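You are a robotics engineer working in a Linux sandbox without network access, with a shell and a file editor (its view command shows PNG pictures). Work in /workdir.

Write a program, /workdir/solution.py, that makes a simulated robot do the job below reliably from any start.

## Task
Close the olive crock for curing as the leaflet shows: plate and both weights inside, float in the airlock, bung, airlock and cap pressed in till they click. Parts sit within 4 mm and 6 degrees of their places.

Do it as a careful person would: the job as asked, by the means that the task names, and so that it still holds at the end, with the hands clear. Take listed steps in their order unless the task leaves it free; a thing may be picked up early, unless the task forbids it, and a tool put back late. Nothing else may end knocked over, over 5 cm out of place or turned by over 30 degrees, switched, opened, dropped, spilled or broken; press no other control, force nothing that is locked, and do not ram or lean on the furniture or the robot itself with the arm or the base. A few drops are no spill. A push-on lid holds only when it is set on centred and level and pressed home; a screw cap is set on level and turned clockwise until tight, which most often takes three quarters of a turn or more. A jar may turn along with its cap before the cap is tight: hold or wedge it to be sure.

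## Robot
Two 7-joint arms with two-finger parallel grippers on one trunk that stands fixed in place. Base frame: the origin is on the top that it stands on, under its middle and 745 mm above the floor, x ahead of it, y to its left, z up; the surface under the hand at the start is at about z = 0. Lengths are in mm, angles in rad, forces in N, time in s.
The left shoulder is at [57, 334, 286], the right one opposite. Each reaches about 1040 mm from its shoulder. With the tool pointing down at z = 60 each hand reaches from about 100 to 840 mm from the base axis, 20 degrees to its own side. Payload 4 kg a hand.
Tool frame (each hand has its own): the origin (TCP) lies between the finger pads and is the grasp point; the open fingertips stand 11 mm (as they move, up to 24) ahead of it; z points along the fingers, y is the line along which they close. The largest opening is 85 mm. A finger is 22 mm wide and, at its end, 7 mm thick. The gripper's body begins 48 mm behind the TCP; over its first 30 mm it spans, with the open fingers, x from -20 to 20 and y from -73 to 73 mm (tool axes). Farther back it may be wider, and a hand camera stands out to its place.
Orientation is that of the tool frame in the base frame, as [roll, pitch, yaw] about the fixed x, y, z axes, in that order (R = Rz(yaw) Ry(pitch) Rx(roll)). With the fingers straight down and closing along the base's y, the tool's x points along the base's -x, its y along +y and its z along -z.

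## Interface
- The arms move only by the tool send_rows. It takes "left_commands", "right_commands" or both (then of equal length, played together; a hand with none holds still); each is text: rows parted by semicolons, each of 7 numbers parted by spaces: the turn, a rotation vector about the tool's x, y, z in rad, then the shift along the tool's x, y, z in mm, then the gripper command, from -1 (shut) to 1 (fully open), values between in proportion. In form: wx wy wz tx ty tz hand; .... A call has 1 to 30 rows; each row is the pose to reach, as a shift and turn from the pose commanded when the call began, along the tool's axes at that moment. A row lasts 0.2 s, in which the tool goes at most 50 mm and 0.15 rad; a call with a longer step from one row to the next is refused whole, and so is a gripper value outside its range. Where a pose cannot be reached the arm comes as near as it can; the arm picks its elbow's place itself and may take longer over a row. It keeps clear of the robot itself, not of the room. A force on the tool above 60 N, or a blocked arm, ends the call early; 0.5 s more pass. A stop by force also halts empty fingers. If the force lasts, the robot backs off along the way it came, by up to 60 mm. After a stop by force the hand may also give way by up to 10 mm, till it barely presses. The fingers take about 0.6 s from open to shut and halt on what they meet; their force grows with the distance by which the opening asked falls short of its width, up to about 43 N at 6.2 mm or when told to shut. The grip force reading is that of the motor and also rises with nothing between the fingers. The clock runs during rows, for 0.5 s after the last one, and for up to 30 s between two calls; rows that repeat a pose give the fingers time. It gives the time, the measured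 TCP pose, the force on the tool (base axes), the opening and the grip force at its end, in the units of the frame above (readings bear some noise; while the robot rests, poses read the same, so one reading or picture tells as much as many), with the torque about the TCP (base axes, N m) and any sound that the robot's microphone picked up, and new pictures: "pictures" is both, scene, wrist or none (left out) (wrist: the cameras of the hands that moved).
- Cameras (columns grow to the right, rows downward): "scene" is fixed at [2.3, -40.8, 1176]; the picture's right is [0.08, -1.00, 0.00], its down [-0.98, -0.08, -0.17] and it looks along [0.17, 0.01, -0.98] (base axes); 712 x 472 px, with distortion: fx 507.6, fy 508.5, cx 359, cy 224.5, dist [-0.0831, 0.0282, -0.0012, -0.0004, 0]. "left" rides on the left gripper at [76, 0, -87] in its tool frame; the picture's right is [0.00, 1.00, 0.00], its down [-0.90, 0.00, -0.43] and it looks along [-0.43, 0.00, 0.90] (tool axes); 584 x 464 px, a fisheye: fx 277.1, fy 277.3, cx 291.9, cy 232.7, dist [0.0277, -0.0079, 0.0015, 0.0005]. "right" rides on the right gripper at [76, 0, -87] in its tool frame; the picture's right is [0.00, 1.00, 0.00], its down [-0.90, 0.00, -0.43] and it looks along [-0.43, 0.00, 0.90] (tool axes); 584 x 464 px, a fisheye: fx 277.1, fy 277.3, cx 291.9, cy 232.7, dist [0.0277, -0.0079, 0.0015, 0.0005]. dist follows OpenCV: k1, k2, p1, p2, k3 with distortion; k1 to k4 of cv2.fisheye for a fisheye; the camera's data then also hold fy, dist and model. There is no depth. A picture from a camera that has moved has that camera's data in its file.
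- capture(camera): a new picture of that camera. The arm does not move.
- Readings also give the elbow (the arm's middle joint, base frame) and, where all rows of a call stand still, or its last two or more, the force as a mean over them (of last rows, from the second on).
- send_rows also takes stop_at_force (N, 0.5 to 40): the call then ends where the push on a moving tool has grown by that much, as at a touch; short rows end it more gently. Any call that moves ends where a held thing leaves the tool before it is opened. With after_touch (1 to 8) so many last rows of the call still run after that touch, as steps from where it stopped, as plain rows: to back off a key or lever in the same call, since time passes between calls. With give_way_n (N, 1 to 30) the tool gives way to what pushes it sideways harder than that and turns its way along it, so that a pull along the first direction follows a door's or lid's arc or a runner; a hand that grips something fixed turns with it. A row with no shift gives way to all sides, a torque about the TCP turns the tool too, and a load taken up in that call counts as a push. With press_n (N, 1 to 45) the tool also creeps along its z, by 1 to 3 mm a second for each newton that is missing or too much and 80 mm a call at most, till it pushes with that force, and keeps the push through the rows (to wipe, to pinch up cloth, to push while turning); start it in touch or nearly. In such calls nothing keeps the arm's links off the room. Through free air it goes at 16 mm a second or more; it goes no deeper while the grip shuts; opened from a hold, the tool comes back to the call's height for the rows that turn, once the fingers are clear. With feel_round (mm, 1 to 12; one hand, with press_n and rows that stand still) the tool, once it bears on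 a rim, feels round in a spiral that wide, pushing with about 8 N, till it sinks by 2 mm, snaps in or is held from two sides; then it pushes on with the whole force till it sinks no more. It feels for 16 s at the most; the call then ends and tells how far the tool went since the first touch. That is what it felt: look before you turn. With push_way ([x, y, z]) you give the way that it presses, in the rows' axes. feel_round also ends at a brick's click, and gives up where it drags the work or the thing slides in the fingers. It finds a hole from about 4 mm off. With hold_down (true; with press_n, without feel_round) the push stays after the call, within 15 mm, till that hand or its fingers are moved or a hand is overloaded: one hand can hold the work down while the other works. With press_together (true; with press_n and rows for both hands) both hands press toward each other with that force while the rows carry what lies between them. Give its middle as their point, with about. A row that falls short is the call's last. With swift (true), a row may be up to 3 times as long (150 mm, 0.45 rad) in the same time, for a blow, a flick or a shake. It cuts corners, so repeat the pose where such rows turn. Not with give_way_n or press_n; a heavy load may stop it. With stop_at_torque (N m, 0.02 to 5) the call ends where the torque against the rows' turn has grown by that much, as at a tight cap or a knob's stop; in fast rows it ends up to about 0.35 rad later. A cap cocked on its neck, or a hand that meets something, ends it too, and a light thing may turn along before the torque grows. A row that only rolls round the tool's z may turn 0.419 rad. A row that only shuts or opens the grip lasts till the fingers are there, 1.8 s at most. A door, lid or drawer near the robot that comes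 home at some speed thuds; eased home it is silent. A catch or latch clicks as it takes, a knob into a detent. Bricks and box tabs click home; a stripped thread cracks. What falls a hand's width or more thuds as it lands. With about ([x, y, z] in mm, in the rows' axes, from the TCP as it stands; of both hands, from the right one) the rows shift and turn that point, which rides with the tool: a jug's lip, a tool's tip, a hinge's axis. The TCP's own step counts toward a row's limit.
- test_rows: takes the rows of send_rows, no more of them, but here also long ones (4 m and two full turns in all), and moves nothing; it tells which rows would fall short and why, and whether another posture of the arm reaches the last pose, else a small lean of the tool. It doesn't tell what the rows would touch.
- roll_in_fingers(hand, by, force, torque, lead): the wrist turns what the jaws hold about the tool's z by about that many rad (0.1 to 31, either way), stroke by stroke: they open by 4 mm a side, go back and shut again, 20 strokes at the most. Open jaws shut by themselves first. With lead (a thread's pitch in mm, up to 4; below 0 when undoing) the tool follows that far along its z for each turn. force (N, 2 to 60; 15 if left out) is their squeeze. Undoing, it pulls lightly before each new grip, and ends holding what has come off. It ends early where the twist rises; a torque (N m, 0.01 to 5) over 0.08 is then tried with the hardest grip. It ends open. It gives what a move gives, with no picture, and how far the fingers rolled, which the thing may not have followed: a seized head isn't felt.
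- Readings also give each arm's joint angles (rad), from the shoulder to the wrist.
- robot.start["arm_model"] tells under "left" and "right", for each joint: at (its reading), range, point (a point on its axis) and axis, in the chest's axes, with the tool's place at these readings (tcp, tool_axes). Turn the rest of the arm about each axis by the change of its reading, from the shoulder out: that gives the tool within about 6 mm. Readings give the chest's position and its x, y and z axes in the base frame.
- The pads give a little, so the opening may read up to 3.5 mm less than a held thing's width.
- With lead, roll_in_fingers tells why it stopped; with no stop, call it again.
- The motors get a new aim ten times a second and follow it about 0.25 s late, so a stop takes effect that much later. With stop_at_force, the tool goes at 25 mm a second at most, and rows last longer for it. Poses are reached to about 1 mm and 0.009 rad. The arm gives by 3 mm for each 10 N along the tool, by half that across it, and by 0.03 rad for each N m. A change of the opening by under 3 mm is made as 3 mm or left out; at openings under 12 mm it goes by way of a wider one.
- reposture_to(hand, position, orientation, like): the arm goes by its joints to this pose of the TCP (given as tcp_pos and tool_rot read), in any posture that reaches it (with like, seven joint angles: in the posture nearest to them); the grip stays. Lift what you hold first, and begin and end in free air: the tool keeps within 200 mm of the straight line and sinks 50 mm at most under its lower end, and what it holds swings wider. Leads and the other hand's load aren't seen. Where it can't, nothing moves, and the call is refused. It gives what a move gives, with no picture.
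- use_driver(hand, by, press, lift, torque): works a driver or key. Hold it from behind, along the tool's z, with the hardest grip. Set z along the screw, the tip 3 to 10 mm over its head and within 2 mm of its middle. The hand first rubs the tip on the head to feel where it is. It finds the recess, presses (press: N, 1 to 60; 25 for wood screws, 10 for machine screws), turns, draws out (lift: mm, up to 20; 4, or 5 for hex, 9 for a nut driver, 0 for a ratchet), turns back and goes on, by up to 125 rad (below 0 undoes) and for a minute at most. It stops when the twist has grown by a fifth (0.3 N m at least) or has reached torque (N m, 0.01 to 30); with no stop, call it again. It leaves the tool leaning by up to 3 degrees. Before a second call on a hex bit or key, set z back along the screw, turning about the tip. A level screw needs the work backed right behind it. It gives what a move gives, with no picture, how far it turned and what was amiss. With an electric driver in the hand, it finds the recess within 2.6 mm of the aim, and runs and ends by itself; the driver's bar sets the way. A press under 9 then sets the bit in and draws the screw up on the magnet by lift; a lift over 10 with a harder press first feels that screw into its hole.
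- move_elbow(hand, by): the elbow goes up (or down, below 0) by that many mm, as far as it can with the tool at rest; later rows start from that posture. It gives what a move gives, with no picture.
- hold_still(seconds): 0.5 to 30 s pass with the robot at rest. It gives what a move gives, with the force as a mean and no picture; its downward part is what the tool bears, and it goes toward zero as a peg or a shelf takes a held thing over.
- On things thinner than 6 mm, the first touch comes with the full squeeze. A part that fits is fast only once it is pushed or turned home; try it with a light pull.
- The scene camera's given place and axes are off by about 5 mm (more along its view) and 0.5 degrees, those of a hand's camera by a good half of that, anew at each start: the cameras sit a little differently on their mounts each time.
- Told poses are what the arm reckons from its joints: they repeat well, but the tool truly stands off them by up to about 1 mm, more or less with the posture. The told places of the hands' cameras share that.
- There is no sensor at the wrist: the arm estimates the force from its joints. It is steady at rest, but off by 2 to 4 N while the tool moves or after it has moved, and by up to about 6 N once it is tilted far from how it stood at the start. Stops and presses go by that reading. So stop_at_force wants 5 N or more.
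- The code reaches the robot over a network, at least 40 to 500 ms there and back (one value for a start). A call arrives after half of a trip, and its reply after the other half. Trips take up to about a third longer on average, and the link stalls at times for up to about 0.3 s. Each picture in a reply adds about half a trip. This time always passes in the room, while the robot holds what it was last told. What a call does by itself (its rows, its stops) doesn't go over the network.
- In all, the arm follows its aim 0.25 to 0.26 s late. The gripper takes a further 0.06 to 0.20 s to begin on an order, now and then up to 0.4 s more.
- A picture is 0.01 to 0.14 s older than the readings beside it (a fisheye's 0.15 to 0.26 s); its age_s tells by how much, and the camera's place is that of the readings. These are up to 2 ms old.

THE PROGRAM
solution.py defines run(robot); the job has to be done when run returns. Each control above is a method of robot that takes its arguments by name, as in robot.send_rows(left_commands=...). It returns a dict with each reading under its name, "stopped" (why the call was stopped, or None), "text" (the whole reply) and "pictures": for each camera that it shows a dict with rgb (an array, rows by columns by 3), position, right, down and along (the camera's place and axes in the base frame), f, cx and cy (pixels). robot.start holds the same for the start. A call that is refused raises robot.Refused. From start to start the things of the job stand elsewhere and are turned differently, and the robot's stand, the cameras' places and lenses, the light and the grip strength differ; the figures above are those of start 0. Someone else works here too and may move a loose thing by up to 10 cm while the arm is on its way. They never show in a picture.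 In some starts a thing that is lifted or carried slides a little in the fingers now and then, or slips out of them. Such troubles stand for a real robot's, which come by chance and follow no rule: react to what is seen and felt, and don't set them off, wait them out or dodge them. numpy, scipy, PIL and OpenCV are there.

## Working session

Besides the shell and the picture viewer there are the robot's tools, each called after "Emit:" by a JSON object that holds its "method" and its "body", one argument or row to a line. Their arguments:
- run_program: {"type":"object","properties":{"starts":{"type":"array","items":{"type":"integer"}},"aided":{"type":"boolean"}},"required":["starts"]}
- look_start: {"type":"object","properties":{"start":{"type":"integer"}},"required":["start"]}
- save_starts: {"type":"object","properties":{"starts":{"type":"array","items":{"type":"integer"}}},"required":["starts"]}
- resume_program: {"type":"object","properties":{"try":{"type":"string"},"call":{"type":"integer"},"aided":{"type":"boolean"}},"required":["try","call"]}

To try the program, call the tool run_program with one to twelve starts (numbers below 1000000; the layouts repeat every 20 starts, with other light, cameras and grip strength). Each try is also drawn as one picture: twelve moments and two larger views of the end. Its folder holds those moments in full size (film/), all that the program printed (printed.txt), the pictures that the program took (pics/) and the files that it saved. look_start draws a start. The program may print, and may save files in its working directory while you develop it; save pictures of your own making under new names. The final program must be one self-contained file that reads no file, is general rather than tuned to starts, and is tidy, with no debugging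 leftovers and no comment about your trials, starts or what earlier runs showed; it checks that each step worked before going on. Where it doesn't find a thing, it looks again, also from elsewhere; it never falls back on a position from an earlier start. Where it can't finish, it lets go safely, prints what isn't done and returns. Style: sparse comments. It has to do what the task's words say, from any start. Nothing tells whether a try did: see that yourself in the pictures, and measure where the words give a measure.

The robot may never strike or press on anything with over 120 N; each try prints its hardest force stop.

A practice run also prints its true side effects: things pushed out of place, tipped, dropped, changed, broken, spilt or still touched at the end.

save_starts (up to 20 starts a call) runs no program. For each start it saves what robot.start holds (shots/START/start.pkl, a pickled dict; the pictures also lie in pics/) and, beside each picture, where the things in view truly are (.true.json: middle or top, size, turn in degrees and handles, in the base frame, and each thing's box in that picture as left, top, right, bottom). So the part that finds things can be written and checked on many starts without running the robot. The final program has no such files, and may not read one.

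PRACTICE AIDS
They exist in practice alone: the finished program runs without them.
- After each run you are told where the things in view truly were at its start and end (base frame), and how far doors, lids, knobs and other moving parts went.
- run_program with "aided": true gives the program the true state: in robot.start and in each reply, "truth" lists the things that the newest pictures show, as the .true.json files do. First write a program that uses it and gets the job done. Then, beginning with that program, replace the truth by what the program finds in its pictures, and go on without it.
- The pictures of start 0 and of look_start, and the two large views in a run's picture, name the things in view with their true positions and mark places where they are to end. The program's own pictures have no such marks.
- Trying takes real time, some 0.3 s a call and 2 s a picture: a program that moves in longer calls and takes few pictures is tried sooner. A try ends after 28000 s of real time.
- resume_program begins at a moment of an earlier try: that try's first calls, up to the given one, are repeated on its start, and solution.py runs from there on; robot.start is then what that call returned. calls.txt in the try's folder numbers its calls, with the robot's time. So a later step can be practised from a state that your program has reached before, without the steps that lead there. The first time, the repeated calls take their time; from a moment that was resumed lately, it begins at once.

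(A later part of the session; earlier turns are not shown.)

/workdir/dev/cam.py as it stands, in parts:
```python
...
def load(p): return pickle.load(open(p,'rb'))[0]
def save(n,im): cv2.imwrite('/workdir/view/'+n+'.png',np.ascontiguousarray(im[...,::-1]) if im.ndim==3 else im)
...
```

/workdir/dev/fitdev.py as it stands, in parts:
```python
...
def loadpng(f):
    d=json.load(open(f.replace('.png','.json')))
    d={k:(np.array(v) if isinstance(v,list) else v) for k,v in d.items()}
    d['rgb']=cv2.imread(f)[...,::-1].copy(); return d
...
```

Emit:
{"method": "run_program", "body": {
  "starts": [1,3,4,5,6,7,8,9,10,13],
  "aided": true
}}

```text
start 1: the program ran to its end; ended at 64 s after 33 calls; force stops 0; side effects: none; picture: runs/010_start1/film.png
truly, at the start (base frame, mm): olive crock middle [375.0, 149.0, 58.0], turned 5.0 degrees; pressing plate middle [303.0, 569.0, 24.0], turned -60.0 degrees; half-moon weight middle [262.0, 425.0, 22.0], turned -90.0 degrees; half-moon weight middle [370.0, 426.0, 22.0], turned 90.0 degrees; crock lid middle [345.0, -153.0, 22.0], turned -90.0 degrees; airlock float middle [343.0, -303.0, 25.0], turned -90.0 degrees; rubber bung middle [115.0, -251.0, 14.0], turned 36.0 degrees; airlock body middle [440.0, -308.0, 38.0], turned -90.0 degrees; airlock cap middle [455.0, -220.0, 13.0], turned -90.0 degrees; airlock tray middle [355.0, -208.0, 11.0], turned -90.0 degrees; olive crock leaflet middle [605.0, 127.0, 133.0], turned -90.0 degrees; weights tray middle [323.0, 497.0, 6.0], turned -90.0 degrees
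truly, at the end (base frame, mm): olive crock middle [375.0, 149.0, 58.0], turned 5.0 degrees; pressing plate middle [304.0, 569.0, 24.0], turned -59.0 degrees; half-moon weight middle [262.0, 425.0, 22.0], turned -90.0 degrees; half-moon weight middle [370.0, 426.0, 22.0], turned 90.0 degrees; crock lid middle [345.0, -153.0, 22.0], turned -90.0 degrees; airlock float middle [343.0, -303.0, 25.0], turned -90.0 degrees; rubber bung middle [115.0, -251.0, 14.0], turned 36.0 degrees; airlock body middle [440.0, -308.0, 38.0], turned -90.0 degrees; airlock cap middle [455.0, -220.0, 13.0], turned -90.0 degrees; weights tray middle [323.0, 497.0, 6.0], turned -90.0 degrees; balcony door left sash middle [289.0, 741.0, 362.0], slid to 0.0 (shut 0.0, open 600.0); airlock tray middle [355.0, -208.0, 11.0], turned -90.0 degrees
truly, parts that move: balcony door left sash slides from 0 (shut) to 600 (open) mm: 0 at the start, 0 to 0 on the way, 0 at the end

start 3: the program ran to its end; ended at 151 s after 96 calls; force stops 0; side effects: none; picture: runs/010_start3/film.png
truly, at the start (base frame, mm): olive crock middle [409.0, 93.0, 58.0], turned -92.0 degrees; pressing plate middle [323.0, 530.0, 24.0], turned -57.0 degrees; half-moon weight middle [288.0, 384.0, 22.0], turned -87.0 degrees; half-moon weight middle [396.0, 389.0, 22.0], turned 93.0 degrees; crock lid middle [345.0, -153.0, 22.0], turned -90.0 degrees; airlock float middle [343.0, -303.0, 25.0], turned -90.0 degrees; rubber bung middle [95.0, -83.0, 14.0], turned -72.0 degrees; airlock body middle [440.0, -308.0, 38.0], turned -90.0 degrees; airlock cap middle [455.0, -220.0, 13.0], turned -90.0 degrees; airlock tray middle [355.0, -208.0, 11.0], turned -90.0 degrees; olive crock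 leaflet middle [610.0, 113.0, 133.0], turned -89.0 degrees; weights tray middle [346.0, 459.0, 6.0], turned -87.0 degrees
truly, at the end (base frame, mm): olive crock middle [409.0, 93.0, 58.0], turned -92.0 degrees; pressing plate middle [409.0, 93.0, 81.0], turned -125.0 degrees; half-moon weight middle [291.0, 383.0, 22.0], turned -86.0 degrees; half-moon weight middle [438.0, 73.0, 83.0], turned -125.0 degrees; crock lid middle [345.0, -153.0, 22.0], turned -90.0 degrees; airlock float middle [343.0, -303.0, 25.0], turned -90.0 degrees; rubber bung middle [95.0, -83.0, 14.0], turned -72.0 degrees; airlock body middle [440.0, -308.0, 38.0], turned -90.0 degrees; airlock cap middle [455.0, -220.0, 13.0], turned -90.0 degrees; weights tray middle [346.0, 459.0, 6.0], turned -87.0 degrees; balcony door left sash middle [289.0, 741.0, 362.0], slid to 0.0 (shut 0.0, open 600.0); airlock tray middle [355.0, -208.0, 11.0], turned -90.0 degrees; olive crock leaflet middle [610.0, 113.0, 133.0], turned -89.0 degrees
truly, parts that move: balcony door left sash slides from 0 (shut) to 600 (open) mm: 0 at the start, 0 to 0 on the way, 0 at the end

start 4: the program ran to its end; ended at 406 s after 216 calls; force stops 0; side effects: none; picture: runs/010_start4/film.png
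truly, at the start (base frame, mm): olive crock middle [387.0, -52.0, 58.0], turned -86.0 degrees; pressing plate middle [323.0, 414.0, 24.0], turned -60.0 degrees; half-moon weight middle [282.0, 270.0, 22.0], turned -90.0 degrees; half-moon weight middle [390.0, 271.0, 22.0], turned 90.0 degrees; crock lid middle [345.0, -303.0, 22.0], turned -90.0 degrees; airlock float middle [343.0, -453.0, 25.0], turned -90.0 degrees; rubber bung middle [146.0, -301.0, 14.0], turned -164.0 degrees; airlock body middle [440.0, -458.0, 38.0], turned -90.0 degrees; airlock cap middle [455.0, -370.0, 13.0], turned -90.0 degrees; olive crock leaflet middle [612.0, -10.0, 133.0], turned -90.0 degrees; airlock tray middle [355.0, -358.0, 11.0], turned -90.0 degrees
truly, at the end (base frame, mm): olive crock middle [387.0, -52.0, 58.0], turned -86.0 degrees; pressing plate middle [387.0, -53.0, 81.0], turned -140.0 degrees; half-moon weight middle [365.0, -26.0, 83.0], turned 40.0 degrees; half-moon weight middle [409.0, -80.0, 83.0], turned -140.0 degrees; crock lid middle [388.0, -51.0, 125.0], turned -56.0 degrees; airlock float middle [343.0, -453.0, 25.0], turned -90.0 degrees; rubber bung middle [388.0, -51.0, 144.0], turned -131.0 degrees; airlock body middle [388.0, -51.0, 174.0], turned -26.0 degrees; airlock cap middle [455.0, -370.0, 13.0], turned -90.0 degrees; olive crock leaflet middle [612.0, -10.0, 133.0], turned -90.0 degrees; balcony door left sash middle [289.0, 591.0, 362.0], slid to 0.0 (shut 0.0, open 600.0); weights tray middle [344.0, 342.0, 6.0], turned -90.0 degrees; airlock tray middle [355.0, -358.0, 11.0], turned -90.0 degrees
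truly, parts that move: balcony door left sash slides from 0 (shut) to 600 (open) mm: 0 at the start, 0 to 0 on the way, 0 at the end

start 5: the program ran to its end; ended at 367 s after 232 calls; force stops 0; side effects: none; picture: runs/010_start5/film.png
truly, at the start (base frame, mm): olive crock middle [394.0, 73.0, 58.0], turned -91.0 degrees; pressing plate middle [327.0, 521.0, 24.0], turned -59.0 degrees; half-moon weight middle [266.0, 357.0, 22.0], turned 135.0 degrees; half-moon weight middle [395.0, 377.0, 22.0], turned 91.0 degrees; crock lid middle [345.0, -153.0, 22.0], turned -90.0 degrees; airlock float middle [343.0, -303.0, 25.0], turned -90.0 degrees; rubber bung middle [97.0, -149.0, 14.0], turned 110.0 degrees; airlock body middle [440.0, -308.0, 38.0], turned -90.0 degrees; airlock cap middle [455.0, -220.0, 13.0], turned -90.0 degrees; olive crock leaflet middle [605.0, 127.0, 133.0], turned -90.0 degrees; airlock tray middle [355.0, -208.0, 11.0], turned -90.0 degrees; weights tray middle [348.0, 449.0, 6.0], turned -89.0 degrees
truly, at the end (base frame, mm): olive crock middle [394.0, 73.0, 58.0], turned -91.0 degrees; pressing plate middle [394.0, 73.0, 81.0], turned -127.0 degrees; half-moon weight middle [367.0, 92.0, 83.0], turned 53.0 degrees; half-moon weight middle [421.0, 52.0, 83.0], turned -127.0 degrees; crock lid middle [396.0, 72.0, 125.0], turned -64.0 degrees; airlock float middle [343.0, -303.0, 25.0], turned -90.0 degrees; rubber bung middle [396.0, 72.0, 144.0], turned 90.0 degrees; airlock body middle [396.0, 72.0, 174.0], turned -45.0 degrees; airlock cap middle [455.0, -220.0, 13.0], turned -90.0 degrees; olive crock leaflet middle [605.0, 127.0, 133.0], turned -90.0 degrees; airlock tray middle [355.0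, -208.0, 11.0], turned -90.0 degrees; weights tray middle [348.0, 449.0, 6.0], turned -89.0 degrees; balcony door left sash middle [289.0, 741.0, 362.0], slid to 0.0 (shut 0.0, open 600.0)
truly, parts that move: balcony door left sash slides from 0 (shut) to 600 (open) mm: 0 at the start, 0 to 0 on the way, 0 at the end

start 6: the program ran to its end; ended at 442 s after 275 calls; force stops 0; side effects: none; picture: runs/010_start6/film.png
truly, at the start (base frame, mm): olive crock middle [406.0, -73.0, 58.0], turned -100.0 degrees; pressing plate middle [316.0, 400.0, 24.0], turned -57.0 degrees; half-moon weight middle [283.0, 254.0, 22.0], turned -87.0 degrees; half-moon weight middle [391.0, 260.0, 22.0], turned 93.0 degrees; crock lid middle [345.0, -303.0, 22.0], turned -90.0 degrees; airlock float middle [343.0, -453.0, 25.0], turned -90.0 degrees; rubber bung middle [122.0, -193.0, 14.0], turned -119.0 degrees; airlock body middle [440.0, -458.0, 38.0], turned -90.0 degrees; airlock cap middle [455.0, -370.0, 13.0], turned -90.0 degrees; olive crock leaflet middle [605.0, -23.0, 133.0], turned -90.0 degrees; airlock tray middle [355.0, -358.0, 11.0], turned -90.0 degrees
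truly, at the end (base frame, mm): olive crock middle [405.0, -73.0, 58.0], turned -100.0 degrees; pressing plate middle [406.0, -74.0, 81.0], turned -140.0 degrees; half-moon weight middle [384.0, -49.0, 83.0], turned 41.0 degrees; half-moon weight middle [430.0, -100.0, 83.0], turned -139.0 degrees; crock lid middle [404.0, -74.0, 125.0], turned -52.0 degrees; airlock float middle [404.0, -74.0, 180.0], turned -17.0 degrees; rubber bung middle [404.0, -74.0, 144.0], turned -144.0 degrees; airlock body middle [404.0, -74.0, 174.0], turned -39.0 degrees; airlock cap middle [404.0, -74.0, 204.0], turned -54.0 degrees; balcony door left sash middle [289.0, 591.0, 362.0], slid to 0.0 (shut 0.0, open 600.0); weights tray middle [340.0, 329.0, 6.0], turned -87.0 degrees; airlock tray middle [355.0, -358.0, 11.0], turned -90.0 degrees
truly, parts that move: balcony door left sash slides from 0 (shut) to 600 (open) mm: 0 at the start, 0 to 0 on the way, 0 at the end; brown carton back bottom flap turns from 90 (shut) to 0 (open) degrees: 0 at the start, 0 to 0 on the way, 0 at the end; brown carton right bottom flap turns from 90 (shut) to 0 (open) degrees: -0 at the start, -0 to -0 on the way, -0 at the end; brown carton left bottom flap turns from 90 (shut) to 0 (open) degrees: 0 at the start, 0 to 0 on the way, 0 at the end; brown carton front bottom flap turns from 90 (shut) to 0 (open) degrees: 0 at the start, 0 to 0 on the way, 0 at the end

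start 7: the program ran to its end; ended at 429 s after 298 calls; force stops 0; side effects: none; picture: runs/010_start7/film.png
truly, at the start (base frame, mm): olive crock middle [406.0, -73.0, 58.0], turned 1.0 degrees; pressing plate middle [322.0, 353.0, 24.0], turned -64.0 degrees; half-moon weight middle [270.0, 213.0, 22.0], turned -94.0 degrees; half-moon weight middle [378.0, 205.0, 22.0], turned 86.0 degrees; crock lid middle [345.0, -353.0, 22.0], turned -90.0 degrees; airlock float middle [343.0, -503.0, 25.0], turned -90.0 degrees; rubber bung middle [233.0, -416.0, 19.0], turned 88.0 degrees; airlock body middle [440.0, -508.0, 38.0], turned -90.0 degrees; airlock cap middle [455.0, -420.0, 13.0], turned -90.0 degrees; olive crock leaflet middle [610.0, -41.0, 133.0], turned -90.0 degrees; airlock tray middle [355.0, -408.0, 11.0], turned -90.0 degrees; grooved pillar middle [296.0, -513.0, -110.0], turned -90.0 degrees; folded teal t-shirt middle [505.0, -406.0, -148.0], turned -91.0 degrees
truly, at the end (base frame, mm): olive crock middle [406.0, -73.0, 58.0], turned 1.0 degrees; pressing plate middle [407.0, -73.0, 81.0], turned -139.0 degrees; half-moon weight middle [385.0, -48.0, 83.0], turned 41.0 degrees; half-moon weight middle [431.0, -100.0, 83.0], turned -139.0 degrees; crock lid middle [407.0, -73.0, 125.0], turned -44.0 degrees; airlock float middle [406.0, -73.0, 180.0], turned -44.0 degrees; rubber bung middle [407.0, -73.0, 144.0], turned 167.0 degrees; airlock body middle [407.0, -73.0, 174.0], turned -28.0 degrees; airlock cap middle [407.0, -73.0, 204.0], turned -43.0 degrees; balcony door left sash middle [289.0, 541.0, 362.0], slid to 0.0 (shut 0.0, open 600.0); weights tray middle [337.0, 280.0, 6.0], turned -94.0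 degrees; airlock tray middle [355.0, -408.0, 11.0], turned -90.0 degrees
truly, parts that move: balcony door left sash slides from 0 (shut) to 600 (open) mm: 0 at the start, 0 to 0 on the way, 0 at the end

start 8: the program ran to its end; ended at 466 s after 295 calls; force stops 0; side effects: none; picture: runs/010_start8/film.png
truly, at the start (base frame, mm): olive crock middle [396.0, 108.0, 58.0], turned -15.0 degrees; pressing plate middle [301.0, 551.0, 24.0], turned -56.0 degrees; half-moon weight middle [250.0, 362.0, 22.0], turned 155.0 degrees; half-moon weight middle [377.0, 412.0, 22.0], turned 94.0 degrees; crock lid middle [345.0, -153.0, 22.0], turned -90.0 degrees; airlock float middle [343.0, -303.0, 25.0], turned -90.0 degrees; rubber bung middle [133.0, -194.0, 14.0], turned -136.0 degrees; airlock body middle [440.0, -308.0, 38.0], turned -90.0 degrees; airlock cap middle [455.0, -220.0, 13.0], turned -90.0 degrees; olive crock leaflet middle [612.0, 133.0, 133.0], turned -90.0 degrees; airlock tray middle [355.0, -208.0, 11.0], turned -90.0 degrees; weights tray middle [326.0, 481.0, 6.0], turned -86.0 degrees
truly, at the end (base frame, mm): olive crock middle [396.0, 108.0, 58.0], turned -15.0 degrees; pressing plate middle [396.0, 108.0, 81.0], turned -123.0 degrees; half-moon weight middle [368.0, 127.0, 83.0], turned 57.0 degrees; half-moon weight middle [426.0, 89.0, 83.0], turned -123.0 degrees; crock lid middle [396.0, 109.0, 125.0], turned -75.0 degrees; airlock float middle [396.0, 109.0, 180.0], turned -50.0 degrees; rubber bung middle [396.0, 109.0, 144.0], turned -178.0 degrees; airlock body middle [396.0, 109.0, 174.0], turned -43.0 degrees; airlock cap middle [396.0, 109.0, 204.0], turned -58.0 degrees; weights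 tray middle [326.0, 481.0, 6.0], turned -86.0 degrees; airlock tray middle [355.0, -208.0, 11.0], turned -90.0 degrees; balcony door left sash middle [289.0, 741.0, 362.0], slid to 0.0 (shut 0.0, open 600.0)
truly, parts that move: balcony door left sash slides from 0 (shut) to 600 (open) mm: 0 at the start, 0 to 0 on the way, 0 at the end

start 9: the program ran to its end; ended at 450 s after 278 calls; force stops 0; side effects: none; picture: runs/010_start9/film.png
truly, at the start (base frame, mm): olive crock middle [397.0, 193.0, 58.0], turned 2.0 degrees; pressing plate middle [316.0, 556.0, 24.0], turned -65.0 degrees; half-moon weight middle [236.0, 390.0, 22.0], turned 153.0 degrees; half-moon weight middle [370.0, 407.0, 22.0], turned 85.0 degrees; crock lid middle [345.0, -153.0, 22.0], turned -90.0 degrees; airlock float middle [343.0, -303.0, 25.0], turned -90.0 degrees; rubber bung middle [94.0, -117.0, 14.0], turned 39.0 degrees; airlock body middle [440.0, -308.0, 38.0], turned -90.0 degrees; airlock cap middle [455.0, -220.0, 13.0], turned -90.0 degrees; olive crock leaflet middle [612.0, 214.0, 133.0], turned -90.0 degrees; airlock tray middle [355.0, -208.0, 11.0], turned -90.0 degrees; weights tray middle [329.0, 483.0, 6.0], turned -95.0 degrees
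truly, at the end (base frame, mm): olive crock middle [397.0, 193.0, 58.0], turned 2.0 degrees; pressing plate middle [397.0, 193.0, 81.0], turned -112.0 degrees; half-moon weight middle [366.0, 206.0, 83.0], turned 68.0 degrees; half-moon weight middle [430.0, 181.0, 83.0], turned -112.0 degrees; crock lid middle [397.0, 195.0, 125.0], turned -57.0 degrees; airlock float middle [398.0, 195.0, 180.0], turned -51.0 degrees; rubber bung middle [397.0, 195.0, 144.0], turned 32.0 degrees; airlock body middle [397.0, 195.0, 174.0], turned -43.0 degrees; airlock cap middle [397.0, 195.0, 204.0], turned -43.0 degrees; weights tray middle [329.0, 483.0, 6.0], turned -95.0 degrees; airlock tray middle [355.0, -208.0, 11.0], turned -90.0 degrees; balcony door left sash middle [289.0, 741.0, 362.0], slid to 0.0 (shut 0.0, open 600.0); olive crock leaflet middle [612.0, 214.0, 133.0], turned -90.0 degrees
truly, parts that move: balcony door left sash slides from 0 (shut) to 600 (open) mm: 0 at the start, 0 to 0 on the way, 0 at the end

start 10: the program ran to its end; ended at 323 s after 217 calls; force stops 0; side effects: none; picture: runs/010_start10/film.png
truly, at the start (base frame, mm): olive crock middle [383.0, -90.0, 58.0], turned -13.0 degrees; pressing plate middle [331.0, 326.0, 24.0], turned -60.0 degrees; half-moon weight middle [290.0, 182.0, 22.0], turned -90.0 degrees; half-moon weight middle [398.0, 183.0, 22.0], turned 90.0 degrees; crock lid middle [345.0, -353.0, 22.0], turned -90.0 degrees; airlock float middle [343.0, -503.0, 25.0], turned -90.0 degrees; rubber bung middle [226.0, -382.0, 19.0], turned 177.0 degrees; airlock body middle [440.0, -508.0, 38.0], turned -90.0 degrees; airlock cap middle [455.0, -420.0, 13.0], turned -90.0 degrees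; olive crock leaflet middle [612.0, -135.0, 133.0], turned -89.0 degrees; airlock tray middle [355.0, -408.0, 11.0], turned -90.0 degrees
truly, at the end (base frame, mm): olive crock middle [383.0, -90.0, 58.0], turned -13.0 degrees; pressing plate middle [384.0, -90.0, 81.0], turned -142.0 degrees; half-moon weight middle [363.0, -65.0, 83.0], turned 38.0 degrees; half-moon weight middle [404.0, -118.0, 83.0], turned -142.0 degrees; crock lid middle [384.0, -90.0, 125.0], turned -43.0 degrees; airlock float middle [343.0, -503.0, 25.0], turned -90.0 degrees; rubber bung middle [384.0, -90.0, 144.0], turned -134.0 degrees; airlock body middle [384.0, -90.0, 174.0], turned -29.0 degrees; airlock cap middle [455.0, -420.0, 13.0], turned -90.0 degrees; balcony door left sash middle [289.0, 541.0, 362.0], slid to 0.0 (shut 0.0, open 600.0); olive crock leaflet middle [612.0, -135.0, 133.0], turned -89.0 degrees; weights tray middle [351.0, 255.0, 6.0], turned -90.0 degrees; airlock tray middle [355.0, -408.0, 11.0], turned -90.0 degrees
truly, parts that move: balcony door left sash slides from 0 (shut) to 600 (open) mm: 0 at the start, 0 to 0 on the way, 0 at the end

start 13: the program ran to its end; ended at 418 s after 291 calls; force stops 0; side effects: none; picture: runs/010_start13/film.png
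truly, at the start (base frame, mm): olive crock middle [341.0, -147.0, 58.0], turned -88.0 degrees; pressing plate middle [271.0, 270.0, 24.0], turned -63.0 degrees; half-moon weight middle [222.0, 128.0, 22.0], turned -93.0 degrees; half-moon weight middle [330.0, 122.0, 22.0], turned 87.0 degrees; crock lid middle [295.0, -403.0, 22.0], turned -90.0 degrees; airlock float middle [293.0, -553.0, 25.0], turned -90.0 degrees; rubber bung middle [222.0, -540.0, 19.0], turned 21.0 degrees; airlock body middle [390.0, -558.0, 38.0], turned -90.0 degrees; airlock cap middle [405.0, -470.0, 13.0], turned -90.0 degrees; olive crock leaflet middle [564.0, -115.0, 133.0], turned -90.0 degrees; airlock tray middle [305.0, -458.0, 11.0], turned -90.0 degrees
truly, at the end (base frame, mm): olive crock middle [341.0, -147.0, 58.0], turned -88.0 degrees; pressing plate middle [342.0, -147.0, 81.0], turned -149.0 degrees; half-moon weight middle [325.0, -118.0, 83.0], turned 31.0 degrees; half-moon weight middle [360.0, -177.0, 83.0], turned -150.0 degrees; crock lid middle [342.0, -146.0, 125.0], turned -43.0 degrees; airlock float middle [342.0, -147.0, 180.0], turned 3.0 degrees; rubber bung middle [342.0, -146.0, 144.0], turned 107.0 degrees; airlock body middle [342.0, -146.0, 174.0], turned -28.0 degrees; airlock cap middle [342.0, -146.0, 204.0], turned -28.0 degrees; balcony door left sash middle [239.0, 491.0, 362.0], slid to 0.0 (shut 0.0, open 600.0); airlock tray middle [305.0, -458.0, 11.0], turned -90.0 degrees; weights tray middle [287.0, 197.0, 6.0], turned -93.0 degrees
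truly, parts that move: balcony door left sash slides from 0 (shut) to 600 (open) mm: 0 at the start, 0 to 0 on the way, 0 at the end
```

```bash
cd /workdir; for d in runs/010_*; do echo == $d; grep -h "hardest\|MOVED\|SLID\|TROUBLE\|HIGH\|BUMP\|feel\|lean -[0-9]\|lean [1-9]" $d/out.txt | cut -c1-220 | head -14; grep "snap" $d/out.txt | awk '{printf "%s ", $3}'; echo; done
```

```text
== runs/010_start1
TROUBLE the left arm was stopped: stopped in row 4 (left hand): the held thing left the tool; the commanded pose is now the measured one

== runs/010_start10
   SLID sight pressing plate [0.8 0.  4.6] tilt 0 gap 6.1
   SLID over half-moon weight [-0.7  0.3  2.6] tilt 1 gap 12.2
   SLID lifted half-moon weight [-0.6 -1.9  0.4] tilt 0 gap 12.2
   plan rubber bung: lean -16 twist 3.66 room 62
TROUBLE the right arm was stopped: stopped in row 4 (right hand): the held thing left the tool; the commanded pose is now the measured one
35 35 
== runs/010_start13
   plan pressing plate: lean -8 twist 2.45 room 56
   SLID over half-moon weight [ 0.3 -0.   5.6] tilt 0 gap 12.0
   SLID sight half-moon weight [ 0.3 -0.   5.1] tilt 0 gap 12.0
   MOVED (at) airlock float [ 293. -553.    5.] {'name': 'airlock float', 'centre': [209.0, -536.0, 25.0], 'size': [22.0, 22.0, 40.0], 'yaw': -90.0, 'tilt': 0, 'foot_top_z': [5.0, 45.0]}
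   MOVED (above) airlock float [ 293. -553.    5.] [ 209. -536.    5.] {'name': 'airlock float', 'centre': [209.0, -536.0, 25.0], 'size': [22.0, 22.0, 40.0], 'yaw': -90.0, 'tilt': 0, 'foot_top_z': [5.0, 45.0]}
25 25 25 
== runs/010_start3
   SLID lifted half-moon weight [ 0.1 -2.2  0.3] tilt 0 gap 12.0
   SLID sight half-moon weight [-0.4  1.1  6.3] tilt 1 gap 12.0
   plan half-moon weight: lean -8 twist 4.35 room 68
TROUBLE the left arm was stopped: stopped in row 4 (left hand): the held thing left the tool; the commanded pose is now the measured one

== runs/010_start4
   plan half-moon weight: lean -8 twist 2.02 room 68
   SLID over crock lid [-0.   0.3  4.5] tilt 0 gap 42.5
   plan rubber bung: lean -32 twist 3.04 room 22
   SLID sight airlock body [ 0.6 -0.2 -5.1] tilt 1 gap 34.8
TROUBLE the right arm was stopped: stopped in row 4 (right hand): the held thing left the tool; the commanded pose is now the measured one
35 35 
== runs/010_start5
   plan half-moon weight: lean -12 twist 2.43 room 68
   plan rubber bung: lean -12 twist 2.97 room 45
   MOVED (at) rubber bung [  97. -149.    0.] {'name': 'rubber bung', 'centre': [169.0, -98.0, 14.0], 'size': [30.0, 30.0, 27.0], 'yaw': 110.0, 'tilt': 0, 'foot_top_z': [0.0, 27.0]}
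   plan rubber bung: lean -12 twist 2.97 room 45
   MOVED (above) rubber bung [  97. -149.    0.] [169. -98.   0.] {'name': 'rubber bung', 'centre': [169.0, -98.0, 14.0], 'size': [30.0, 30.0, 27.0], 'yaw': 110.0, 'tilt': 0, 'foot_top_z': [0.0, 27.0]}
   HIGH {'name': 'rubber bung', 'centre': [394.0, 73.0, 151.0], 'size': [30.0, 30.0, 27.0], 'yaw': 89.0, 'tilt': 0, 'foot_top_z': [137.0, 164.0]}
 302.2 feel right p=[395.4, 71.4, 167.5] F=[-5.8, 7.9, 8.5] gap=30.0 elb=[229.0, -152.0, 628.0]  ['the right tool went since the first touch: [2.0, -1.5, 0.0]']
TROUBLE the right arm was stopped: stopped in row 4 (right hand): the held thing left the tool; the commanded pose is now the measured one
25 35 
== runs/010_start6
   SLID sight half-moon weight [ 0.4 -0.3  4.3] tilt 0 gap 11.9
   plan half-moon weight: lean -4 twist 2.04 room 68
   SLID sight half-moon weight [0.8 0.  3.4] tilt 0 gap 11.9
   SLID sight crock lid [ 0.6 -0.2  5.9] tilt 0 gap 42.3
   plan rubber bung: lean -20 twist 2.79 room 56
   HIGH {'name': 'rubber bung', 'centre': [406.0, -73.0, 151.0], 'size': [30.0, 30.0, 27.0], 'yaw': -145.0, 'tilt': 0, 'foot_top_z': [138.0, 165.0]}
 293.1 feel right p=[409.5, -74.1, 169.2] F=[2.6, -1.0, 6.2] gap=30.1 elb=[271.0, -191.0, 622.0]  ['the right tool went since the first touch: [-0.6, -2.2, 0.0]']
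   SLID sight airlock body [-0.8  0.  -4.8] tilt 1 gap 34.6
15 25 25 
== runs/010_start7
   plan half-moon weight: lean -4 twist 2.09 room 68
   SLID sight half-moon weight [0.5 0.4 5.7] tilt 0 gap 11.9
   plan rubber bung: lean -12 twist 3.66 room 62
   MOVED (at) rubber bung [ 233. -416.    5.] {'name': 'rubber bung', 'centre': [280.0, -469.0, 19.0], 'size': [30.0, 30.0, 27.0], 'yaw': 90.0, 'tilt': 0, 'foot_top_z': [5.0, 32.0]}
   plan rubber bung: lean -12 twist 3.66 room 62
   MOVED (above) rubber bung [ 233. -416.    5.] [ 280. -469.    5.] {'name': 'rubber bung', 'centre': [280.0, -469.0, 19.0], 'size': [30.0, 30.0, 27.0], 'yaw': 90.0, 'tilt': 0, 'foot_top_z': [5.0, 32.0]}
   HIGH {'name': 'rubber bung', 'centre': [406.0, -72.0, 152.0], 'size': [30.0, 30.0, 27.0], 'yaw': 166.0, 'tilt': 0, 'foot_top_z': [138.0, 165.0]}
 266.4 feel right p=[407.0, -72.8, 167.7] F=[0.6, -0.7, 2.4] gap=30.1 elb=[239.0, -266.0, 661.0]  ['the right tool went since the first touch: [0.4, -0.2, -6.5]', 'stopped in row 5 (right hand): it sank and bears again, 
   SLID sight airlock body [-0.5  0.6 -4.6] tilt 0 gap 34.6
25 25 25 
== runs/010_start8
   plan half-moon weight: lean -12 twist 2.69 room 68
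   plan rubber bung: lean -20 twist 3.57 room 36
35 25 25 
== runs/010_start9
   plan half-moon weight: lean -16 twist 2.59 room 63
   plan rubber bung: lean 8 twist 0.70 room 24
   HIGH {'name': 'rubber bung', 'centre': [396.0, 194.0, 151.0], 'size': [30.0, 30.0, 27.0], 'yaw': 32.0, 'tilt': 0, 'foot_top_z': [137.0, 165.0]}
 272.3 feel right p=[395.5, 195.9, 168.7] F=[0.4, 0.1, 0.0] gap=30.0 elb=[366.0, -83.0, 436.0]  ['the right tool went since the first touch: [0.2, -0.3, -6.3]', 'stopped in row 5 (right hand): it sank and bears again, or
35 25 15 
```

```bash
cd /workdir; ls src dev; F='s/\["stopped in row[^]]*\]/STOP/; s/ elb=\[[^]]*\]//'; for s in 1 3 4 5 10; do echo == $s; sed -E "$F" runs/010_start$s/out.txt | grep -B2 -A2 TROUBLE | cut -c1-210; done; for s in 5 6 9 8; do echo == $s; sed -E "$F" runs/010_start$s/out.txt | awk '/grip rubber/,/placed rubber/' | cut -c1-170; done
```

```text
dev:
base.py
cam.py
d1.py
d2.py
e1.py
e2.py
e3.py
e4.py
e5.py
fitdev.py
helpers.py
montage.py

src:
a_head.py
c_arm.py
job0.py
parts0.py
truth0.py
== 1
  57.1 grip pressing plate left p=[302.9, 568.6, 45.2] F=[0.1, 0.4, 1.9] gap=6.0  
   held lifted pressing plate [ 0.4 -0.9  0.1] tilt 0 gap 6.0
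TROUBLE the left arm was stopped: stopped in row 4 (left hand): the held thing left the tool; the commanded pose is now the measured one
  60.1 end left p=[302.9, 568.9, 186.3] F=[-0.5, 0.1, 0.3] gap=0.0  ['stopped in row 4 (left hand): the held thing left the tool; the commanded pose is now the measured one']
[{'name': 'olive crock', 'centre': [375.0, 149.0, 58.0], 'size': [150.0, 150.0, 115.0], 'yaw': 5.0, 'tilt': 0, 'foot_top_z': [0.0, 115.0]}, {'name': 'pressing plate', 'centre': [304.0, 569.0, 24.0], 'size': [12
== 3
 143.7 grip half-moon weight left p=[286.4, 386.1, 48.1] F=[-1.0, -0.7, 0.9] gap=12.0  
   held lifted half-moon weight [-0.   0.7  0.1] tilt 0 gap 12.0
TROUBLE the left arm was stopped: stopped in row 4 (left hand): the held thing left the tool; the commanded pose is now the measured one
 146.6 end left p=[286.3, 385.8, 188.4] F=[0.3, 1.0, 0.1] gap=0.0  ['heard: thud', 'stopped in row 4 (left hand): the held thing left the tool; the commanded pose is now the measured one']
[{'name': 'olive crock', 'centre': [409.0, 93.0, 58.0], 'size': [150.0, 150.0, 115.0], 'yaw': -92.0, 'tilt': 0, 'foot_top_z': [0.0, 115.0]}, {'name': 'pressing plate', 'centre': [409.0, 93.0, 81.0], 'size': [12
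== 4
 401.5  push 25 right p=[387.6, -50.7, 229.5] F=[-3.1, -5.6, 23.9] gap=24.5  
 404.5  push 35 right p=[388.0, -50.1, 228.7] F=[-4.1, -5.7, 32.8] gap=22.0  ['heard: snap']
TROUBLE the right arm was stopped: stopped in row 4 (right hand): the held thing left the tool; the commanded pose is now the measured one
 209.3 end left p=[290.0, 313.5, 360.6] F=[1.2, 0.0, 0.4] gap=24.5  
 406.0 end right p=[386.8, -51.9, 245.9] F=[1.0, -1.6, -1.6] gap=24.5  ['stopped in row 4 (right hand): the held thing left the tool; the commanded pose is now the measured one']
== 5
 362.6  push 25 right p=[396.3, 72.8, 230.1] F=[-3.6, -2.9, 25.0] gap=24.4  
 365.4  push 35 right p=[396.2, 72.7, 229.1] F=[-6.2, -7.1, 35.2] gap=24.1  ['heard: snap']
TROUBLE the right arm was stopped: stopped in row 4 (right hand): the held thing left the tool; the commanded pose is now the measured one
 170.9 end left p=[289.9, 313.4, 359.8] F=[0.0, -2.1, 1.3] gap=24.4  
 366.6 end right p=[396.5, 72.1, 241.0] F=[-0.5, -0.2, -0.6] gap=24.1  ['stopped in row 4 (right hand): the held thing left the tool; the commanded pose is now the measured one']
== 10
 320.0  push 25 right p=[385.1, -89.3, 229.9] F=[-1.4, -2.8, 24.8] gap=24.3  
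 322.2  push 35 right p=[385.1, -89.8, 228.9] F=[-3.9, -6.3, 36.1] gap=23.0  ['heard: snap']
TROUBLE the right arm was stopped: stopped in row 4 (right hand): the held thing left the tool; the commanded pose is now the measured one
 173.0 end left p=[289.8, 312.8, 359.6] F=[0.6, 1.0, -1.3] gap=24.3  
 323.4 end right p=[384.6, -90.2, 245.6] F=[0.5, -0.2, 0.2] gap=24.0  ['stopped in row 4 (right hand): the held thing left the tool; the commanded pose is now the measured one']
== 5
 269.9 grip rubber bung right p=[168.6, -98.0, 36.6] F=[0.4, -0.1, 2.7] gap=24.9  
   held lifted rubber bung [-0.  -0.1  0.1] tilt 0 gap 24.9
 276.5 sight right p=[340.6, 104.8, 209.0] F=[-1.6, 1.3, 2.2] gap=24.9  
   held sight rubber bung [-0.3  0.1  0.3] tilt 1 gap 24.9
   held over rubber bung [ 0.2 -0.2 -0.6] tilt 0 gap 30.0
 284.4 down rubber bung right p=[393.3, 72.9, 173.6] F=[-1.5, 0.3, 1.6] gap=30.0 foot-seat 7.2 STOP
   HIGH {'name': 'rubber bung', 'centre': [394.0, 73.0, 151.0], 'size': [30.0, 30.0, 27.0], 'yaw': 89.0, 'tilt': 0, 'foot_top_z': [137.0, 164.0]}
 302.2 feel right p=[395.4, 71.4, 167.5] F=[-5.8, 7.9, 8.5] gap=30.0  ['the right tool went since the first touch: [2.0, -1.5, 0.0]']
 309.5 touch right p=[393.9, 73.7, 182.6] F=[-3.2, -0.1, 1.8] gap=5.9 tips 1.6 STOP
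 311.7  push 15 right p=[394.0, 74.1, 182.4] F=[-5.0, -1.9, 14.3] gap=6.4  
 314.0  push 25 right p=[394.0, 73.9, 181.4] F=[-6.8, -4.5, 23.7] gap=6.7  ['heard: snap']
 315.6 off right p=[394.5, 73.4, 212.8] F=[-1.4, 1.9, 2.0] gap=5.9  
   placed rubber bung [130.0, 157.0] off [ 2. -1.  0.] yaw 1 tilt 0
== 6
 259.8 grip rubber bung right p=[128.0, -189.5, 38.2] F=[-0.1, -0.2, -0.5] gap=25.5  
   held lifted rubber bung [ 0.2  0.  -0.1] tilt 0 gap 25.5
 266.9 sight right p=[362.0, -76.7, 209.5] F=[0.2, -1.4, -2.9] gap=25.5  
   held sight rubber bung [ 0.3  1.  -0.4] tilt 0 gap 25.5
   held over rubber bung [-0.1 -1.2  0.2] tilt 0 gap 30.1
 274.9 down rubber bung right p=[412.4, -72.1, 175.7] F=[0.1, -0.9, 1.2] gap=30.1 foot-seat 7.6 STOP
   HIGH {'name': 'rubber bung', 'centre': [406.0, -73.0, 151.0], 'size': [30.0, 30.0, 27.0], 'yaw': -145.0, 'tilt': 0, 'foot_top_z': [138.0, 165.0]}
 293.1 feel right p=[409.5, -74.1, 169.2] F=[2.6, -1.0, 6.2] gap=30.1  ['the right tool went since the first touch: [-0.6, -2.2, 0.0]']
 300.1 touch right p=[406.2, -72.5, 182.8] F=[-0.2, -1.1, 0.3] gap=6.3 tips 1.8 STOP
 302.4  push 15 right p=[406.8, -72.4, 181.5] F=[-3.6, -3.5, 13.6] gap=6.3  ['heard: snap']
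 304.1 off right p=[406.8, -72.9, 218.9] F=[1.2, -0.6, -2.8] gap=6.3  
   placed rubber bung [130.0, 157.0] off [-2. -1.  0.] yaw 1 tilt 0
== 9
 250.8 grip rubber bung right p=[92.1, -115.2, 37.4] F=[0.2, 0.2, 1.6] gap=24.8  
   held lifted rubber bung [-0.1  0.2  0.7] tilt 0 gap 24.8
 261.1 sight right p=[304.6, 182.3, 209.4] F=[1.0, -0.1, -0.9] gap=24.8  ['right hand out of reach, approached as far as the arm can: row 1 (row 1: the arm would meet the
   held sight rubber bung [ 0.1  0.3 -0.7] tilt 0 gap 24.8
   held over rubber bung [-0.4 -0.4  0.1] tilt 0 gap 29.2
 269.6 down rubber bung right p=[395.3, 195.9, 174.5] F=[-0.2, 1.1, 0.1] gap=30.0 foot-seat 6.9 STOP
   HIGH {'name': 'rubber bung', 'centre': [396.0, 194.0, 151.0], 'size': [30.0, 30.0, 27.0], 'yaw': 32.0, 'tilt': 0, 'foot_top_z': [137.0, 165.0]}
 272.3 feel right p=[395.5, 195.9, 168.7] F=[0.4, 0.1, 0.0] gap=30.0  ['the right tool went since the first touch: [0.2, -0.3, -6.3]', 'stopped in row 5 (right hand): it 
 278.6 touch right p=[396.0, 193.2, 182.6] F=[0.4, 1.4, 2.5] gap=6.5 tips 1.6 STOP
 280.9  push 15 right p=[395.9, 193.5, 182.4] F=[-0.3, -1.5, 15.2] gap=6.5  
 283.2  push 25 right p=[395.9, 193.6, 182.3] F=[-1.0, -4.0, 25.3] gap=6.8  
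 285.4  push 35 right p=[396.6, 194.2, 181.3] F=[-0.4, -5.6, 34.9] gap=5.9  ['heard: snap']
 287.1 off right p=[396.3, 194.3, 202.5] F=[0.2, 1.3, -2.1] gap=5.9  
   placed rubber bung [130.0, 157.0] off [1. 1. 0.] yaw 0 tilt 0
== 8
 262.6 grip rubber bung right p=[131.1, -187.4, 38.8] F=[-0.2, 0.3, 1.9] gap=24.3  
   held lifted rubber bung [-1.  -0.1 -0.6] tilt 0 gap 24.3
 270.5 sight right p=[384.1, 66.4, 209.3] F=[1.8, 0.8, 0.9] gap=23.9  
   held sight rubber bung [0.1 0.7 0.3] tilt 1 gap 23.9
   held over rubber bung [ 0.7 -0.5 -0.2] tilt 1 gap 29.3
 279.1 down rubber bung right p=[396.8, 115.6, 169.8] F=[1.5, 0.6, 2.3] gap=29.3 foot-seat 1.5 STOP
 288.1 touch right p=[395.5, 108.2, 182.7] F=[-0.7, -0.1, 0.8] gap=4.4 tips 1.7 STOP
 290.4  push 15 right p=[395.6, 108.2, 182.6] F=[-2.9, -3.7, 15.3] gap=5.1  
 292.7  push 25 right p=[395.7, 108.2, 182.4] F=[-4.7, -6.3, 24.8] gap=5.1  
 294.9  push 35 right p=[395.8, 108.4, 181.4] F=[-7.6, -9.0, 35.6] gap=5.1  ['heard: snap']
 296.7 off right p=[395.6, 108.1, 205.7] F=[-0.9, -0.1, -0.5] gap=5.1  
   placed rubber bung [130.0, 157.0] off [0. 1. 0.] yaw -13 tilt 0
```

```bash
cd /workdir; cat > dev/data.py <<'E'
import sys,json,glob,os
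sys.path.insert(0,'/workdir/dev')
from cam import *
from fitdev import loadpng
def records(run):
    log=json.load(open(run+'/log.json'))
    files={c:[f for f in sorted(glob.glob(f'{run}/pics/*_{c}.png')) if not os.path.basename(f).startswith('000_')] for c in ('left','right')}
    n={'left':0,'right':0}
    for r in log:
        r['file']=files[r['side']][n[r['side']]]; n[r['side']]+=1; r['run']=run
    return log
def pic(r): return loadpng(r['file'])
E
python3 - <<'E'
import sys; sys.path.insert(0,'/workdir/dev')
from data import *
rows=[]
for s in (5,6,8):
    L=records(f'/workdir/runs/010_start{s}')
    ims=[]
    for tag in ['at rubber bung','lifted rubber bung','sight rubber bung','over rubber bung']:
        r=[x for x in L if x['tag']==tag][-1]
        ims.append(cv2.resize(pic(r)['rgb'][180:340,212:372][::-1,::-1],None,fx=2,fy=2,interpolation=cv2.INTER_CUBIC))
    rows.append(np.hstack(ims))
im=np.vstack(rows); save('t',(255*(im/255.)**.6).astype(np.uint8))
E
```

```text
(no output)
```

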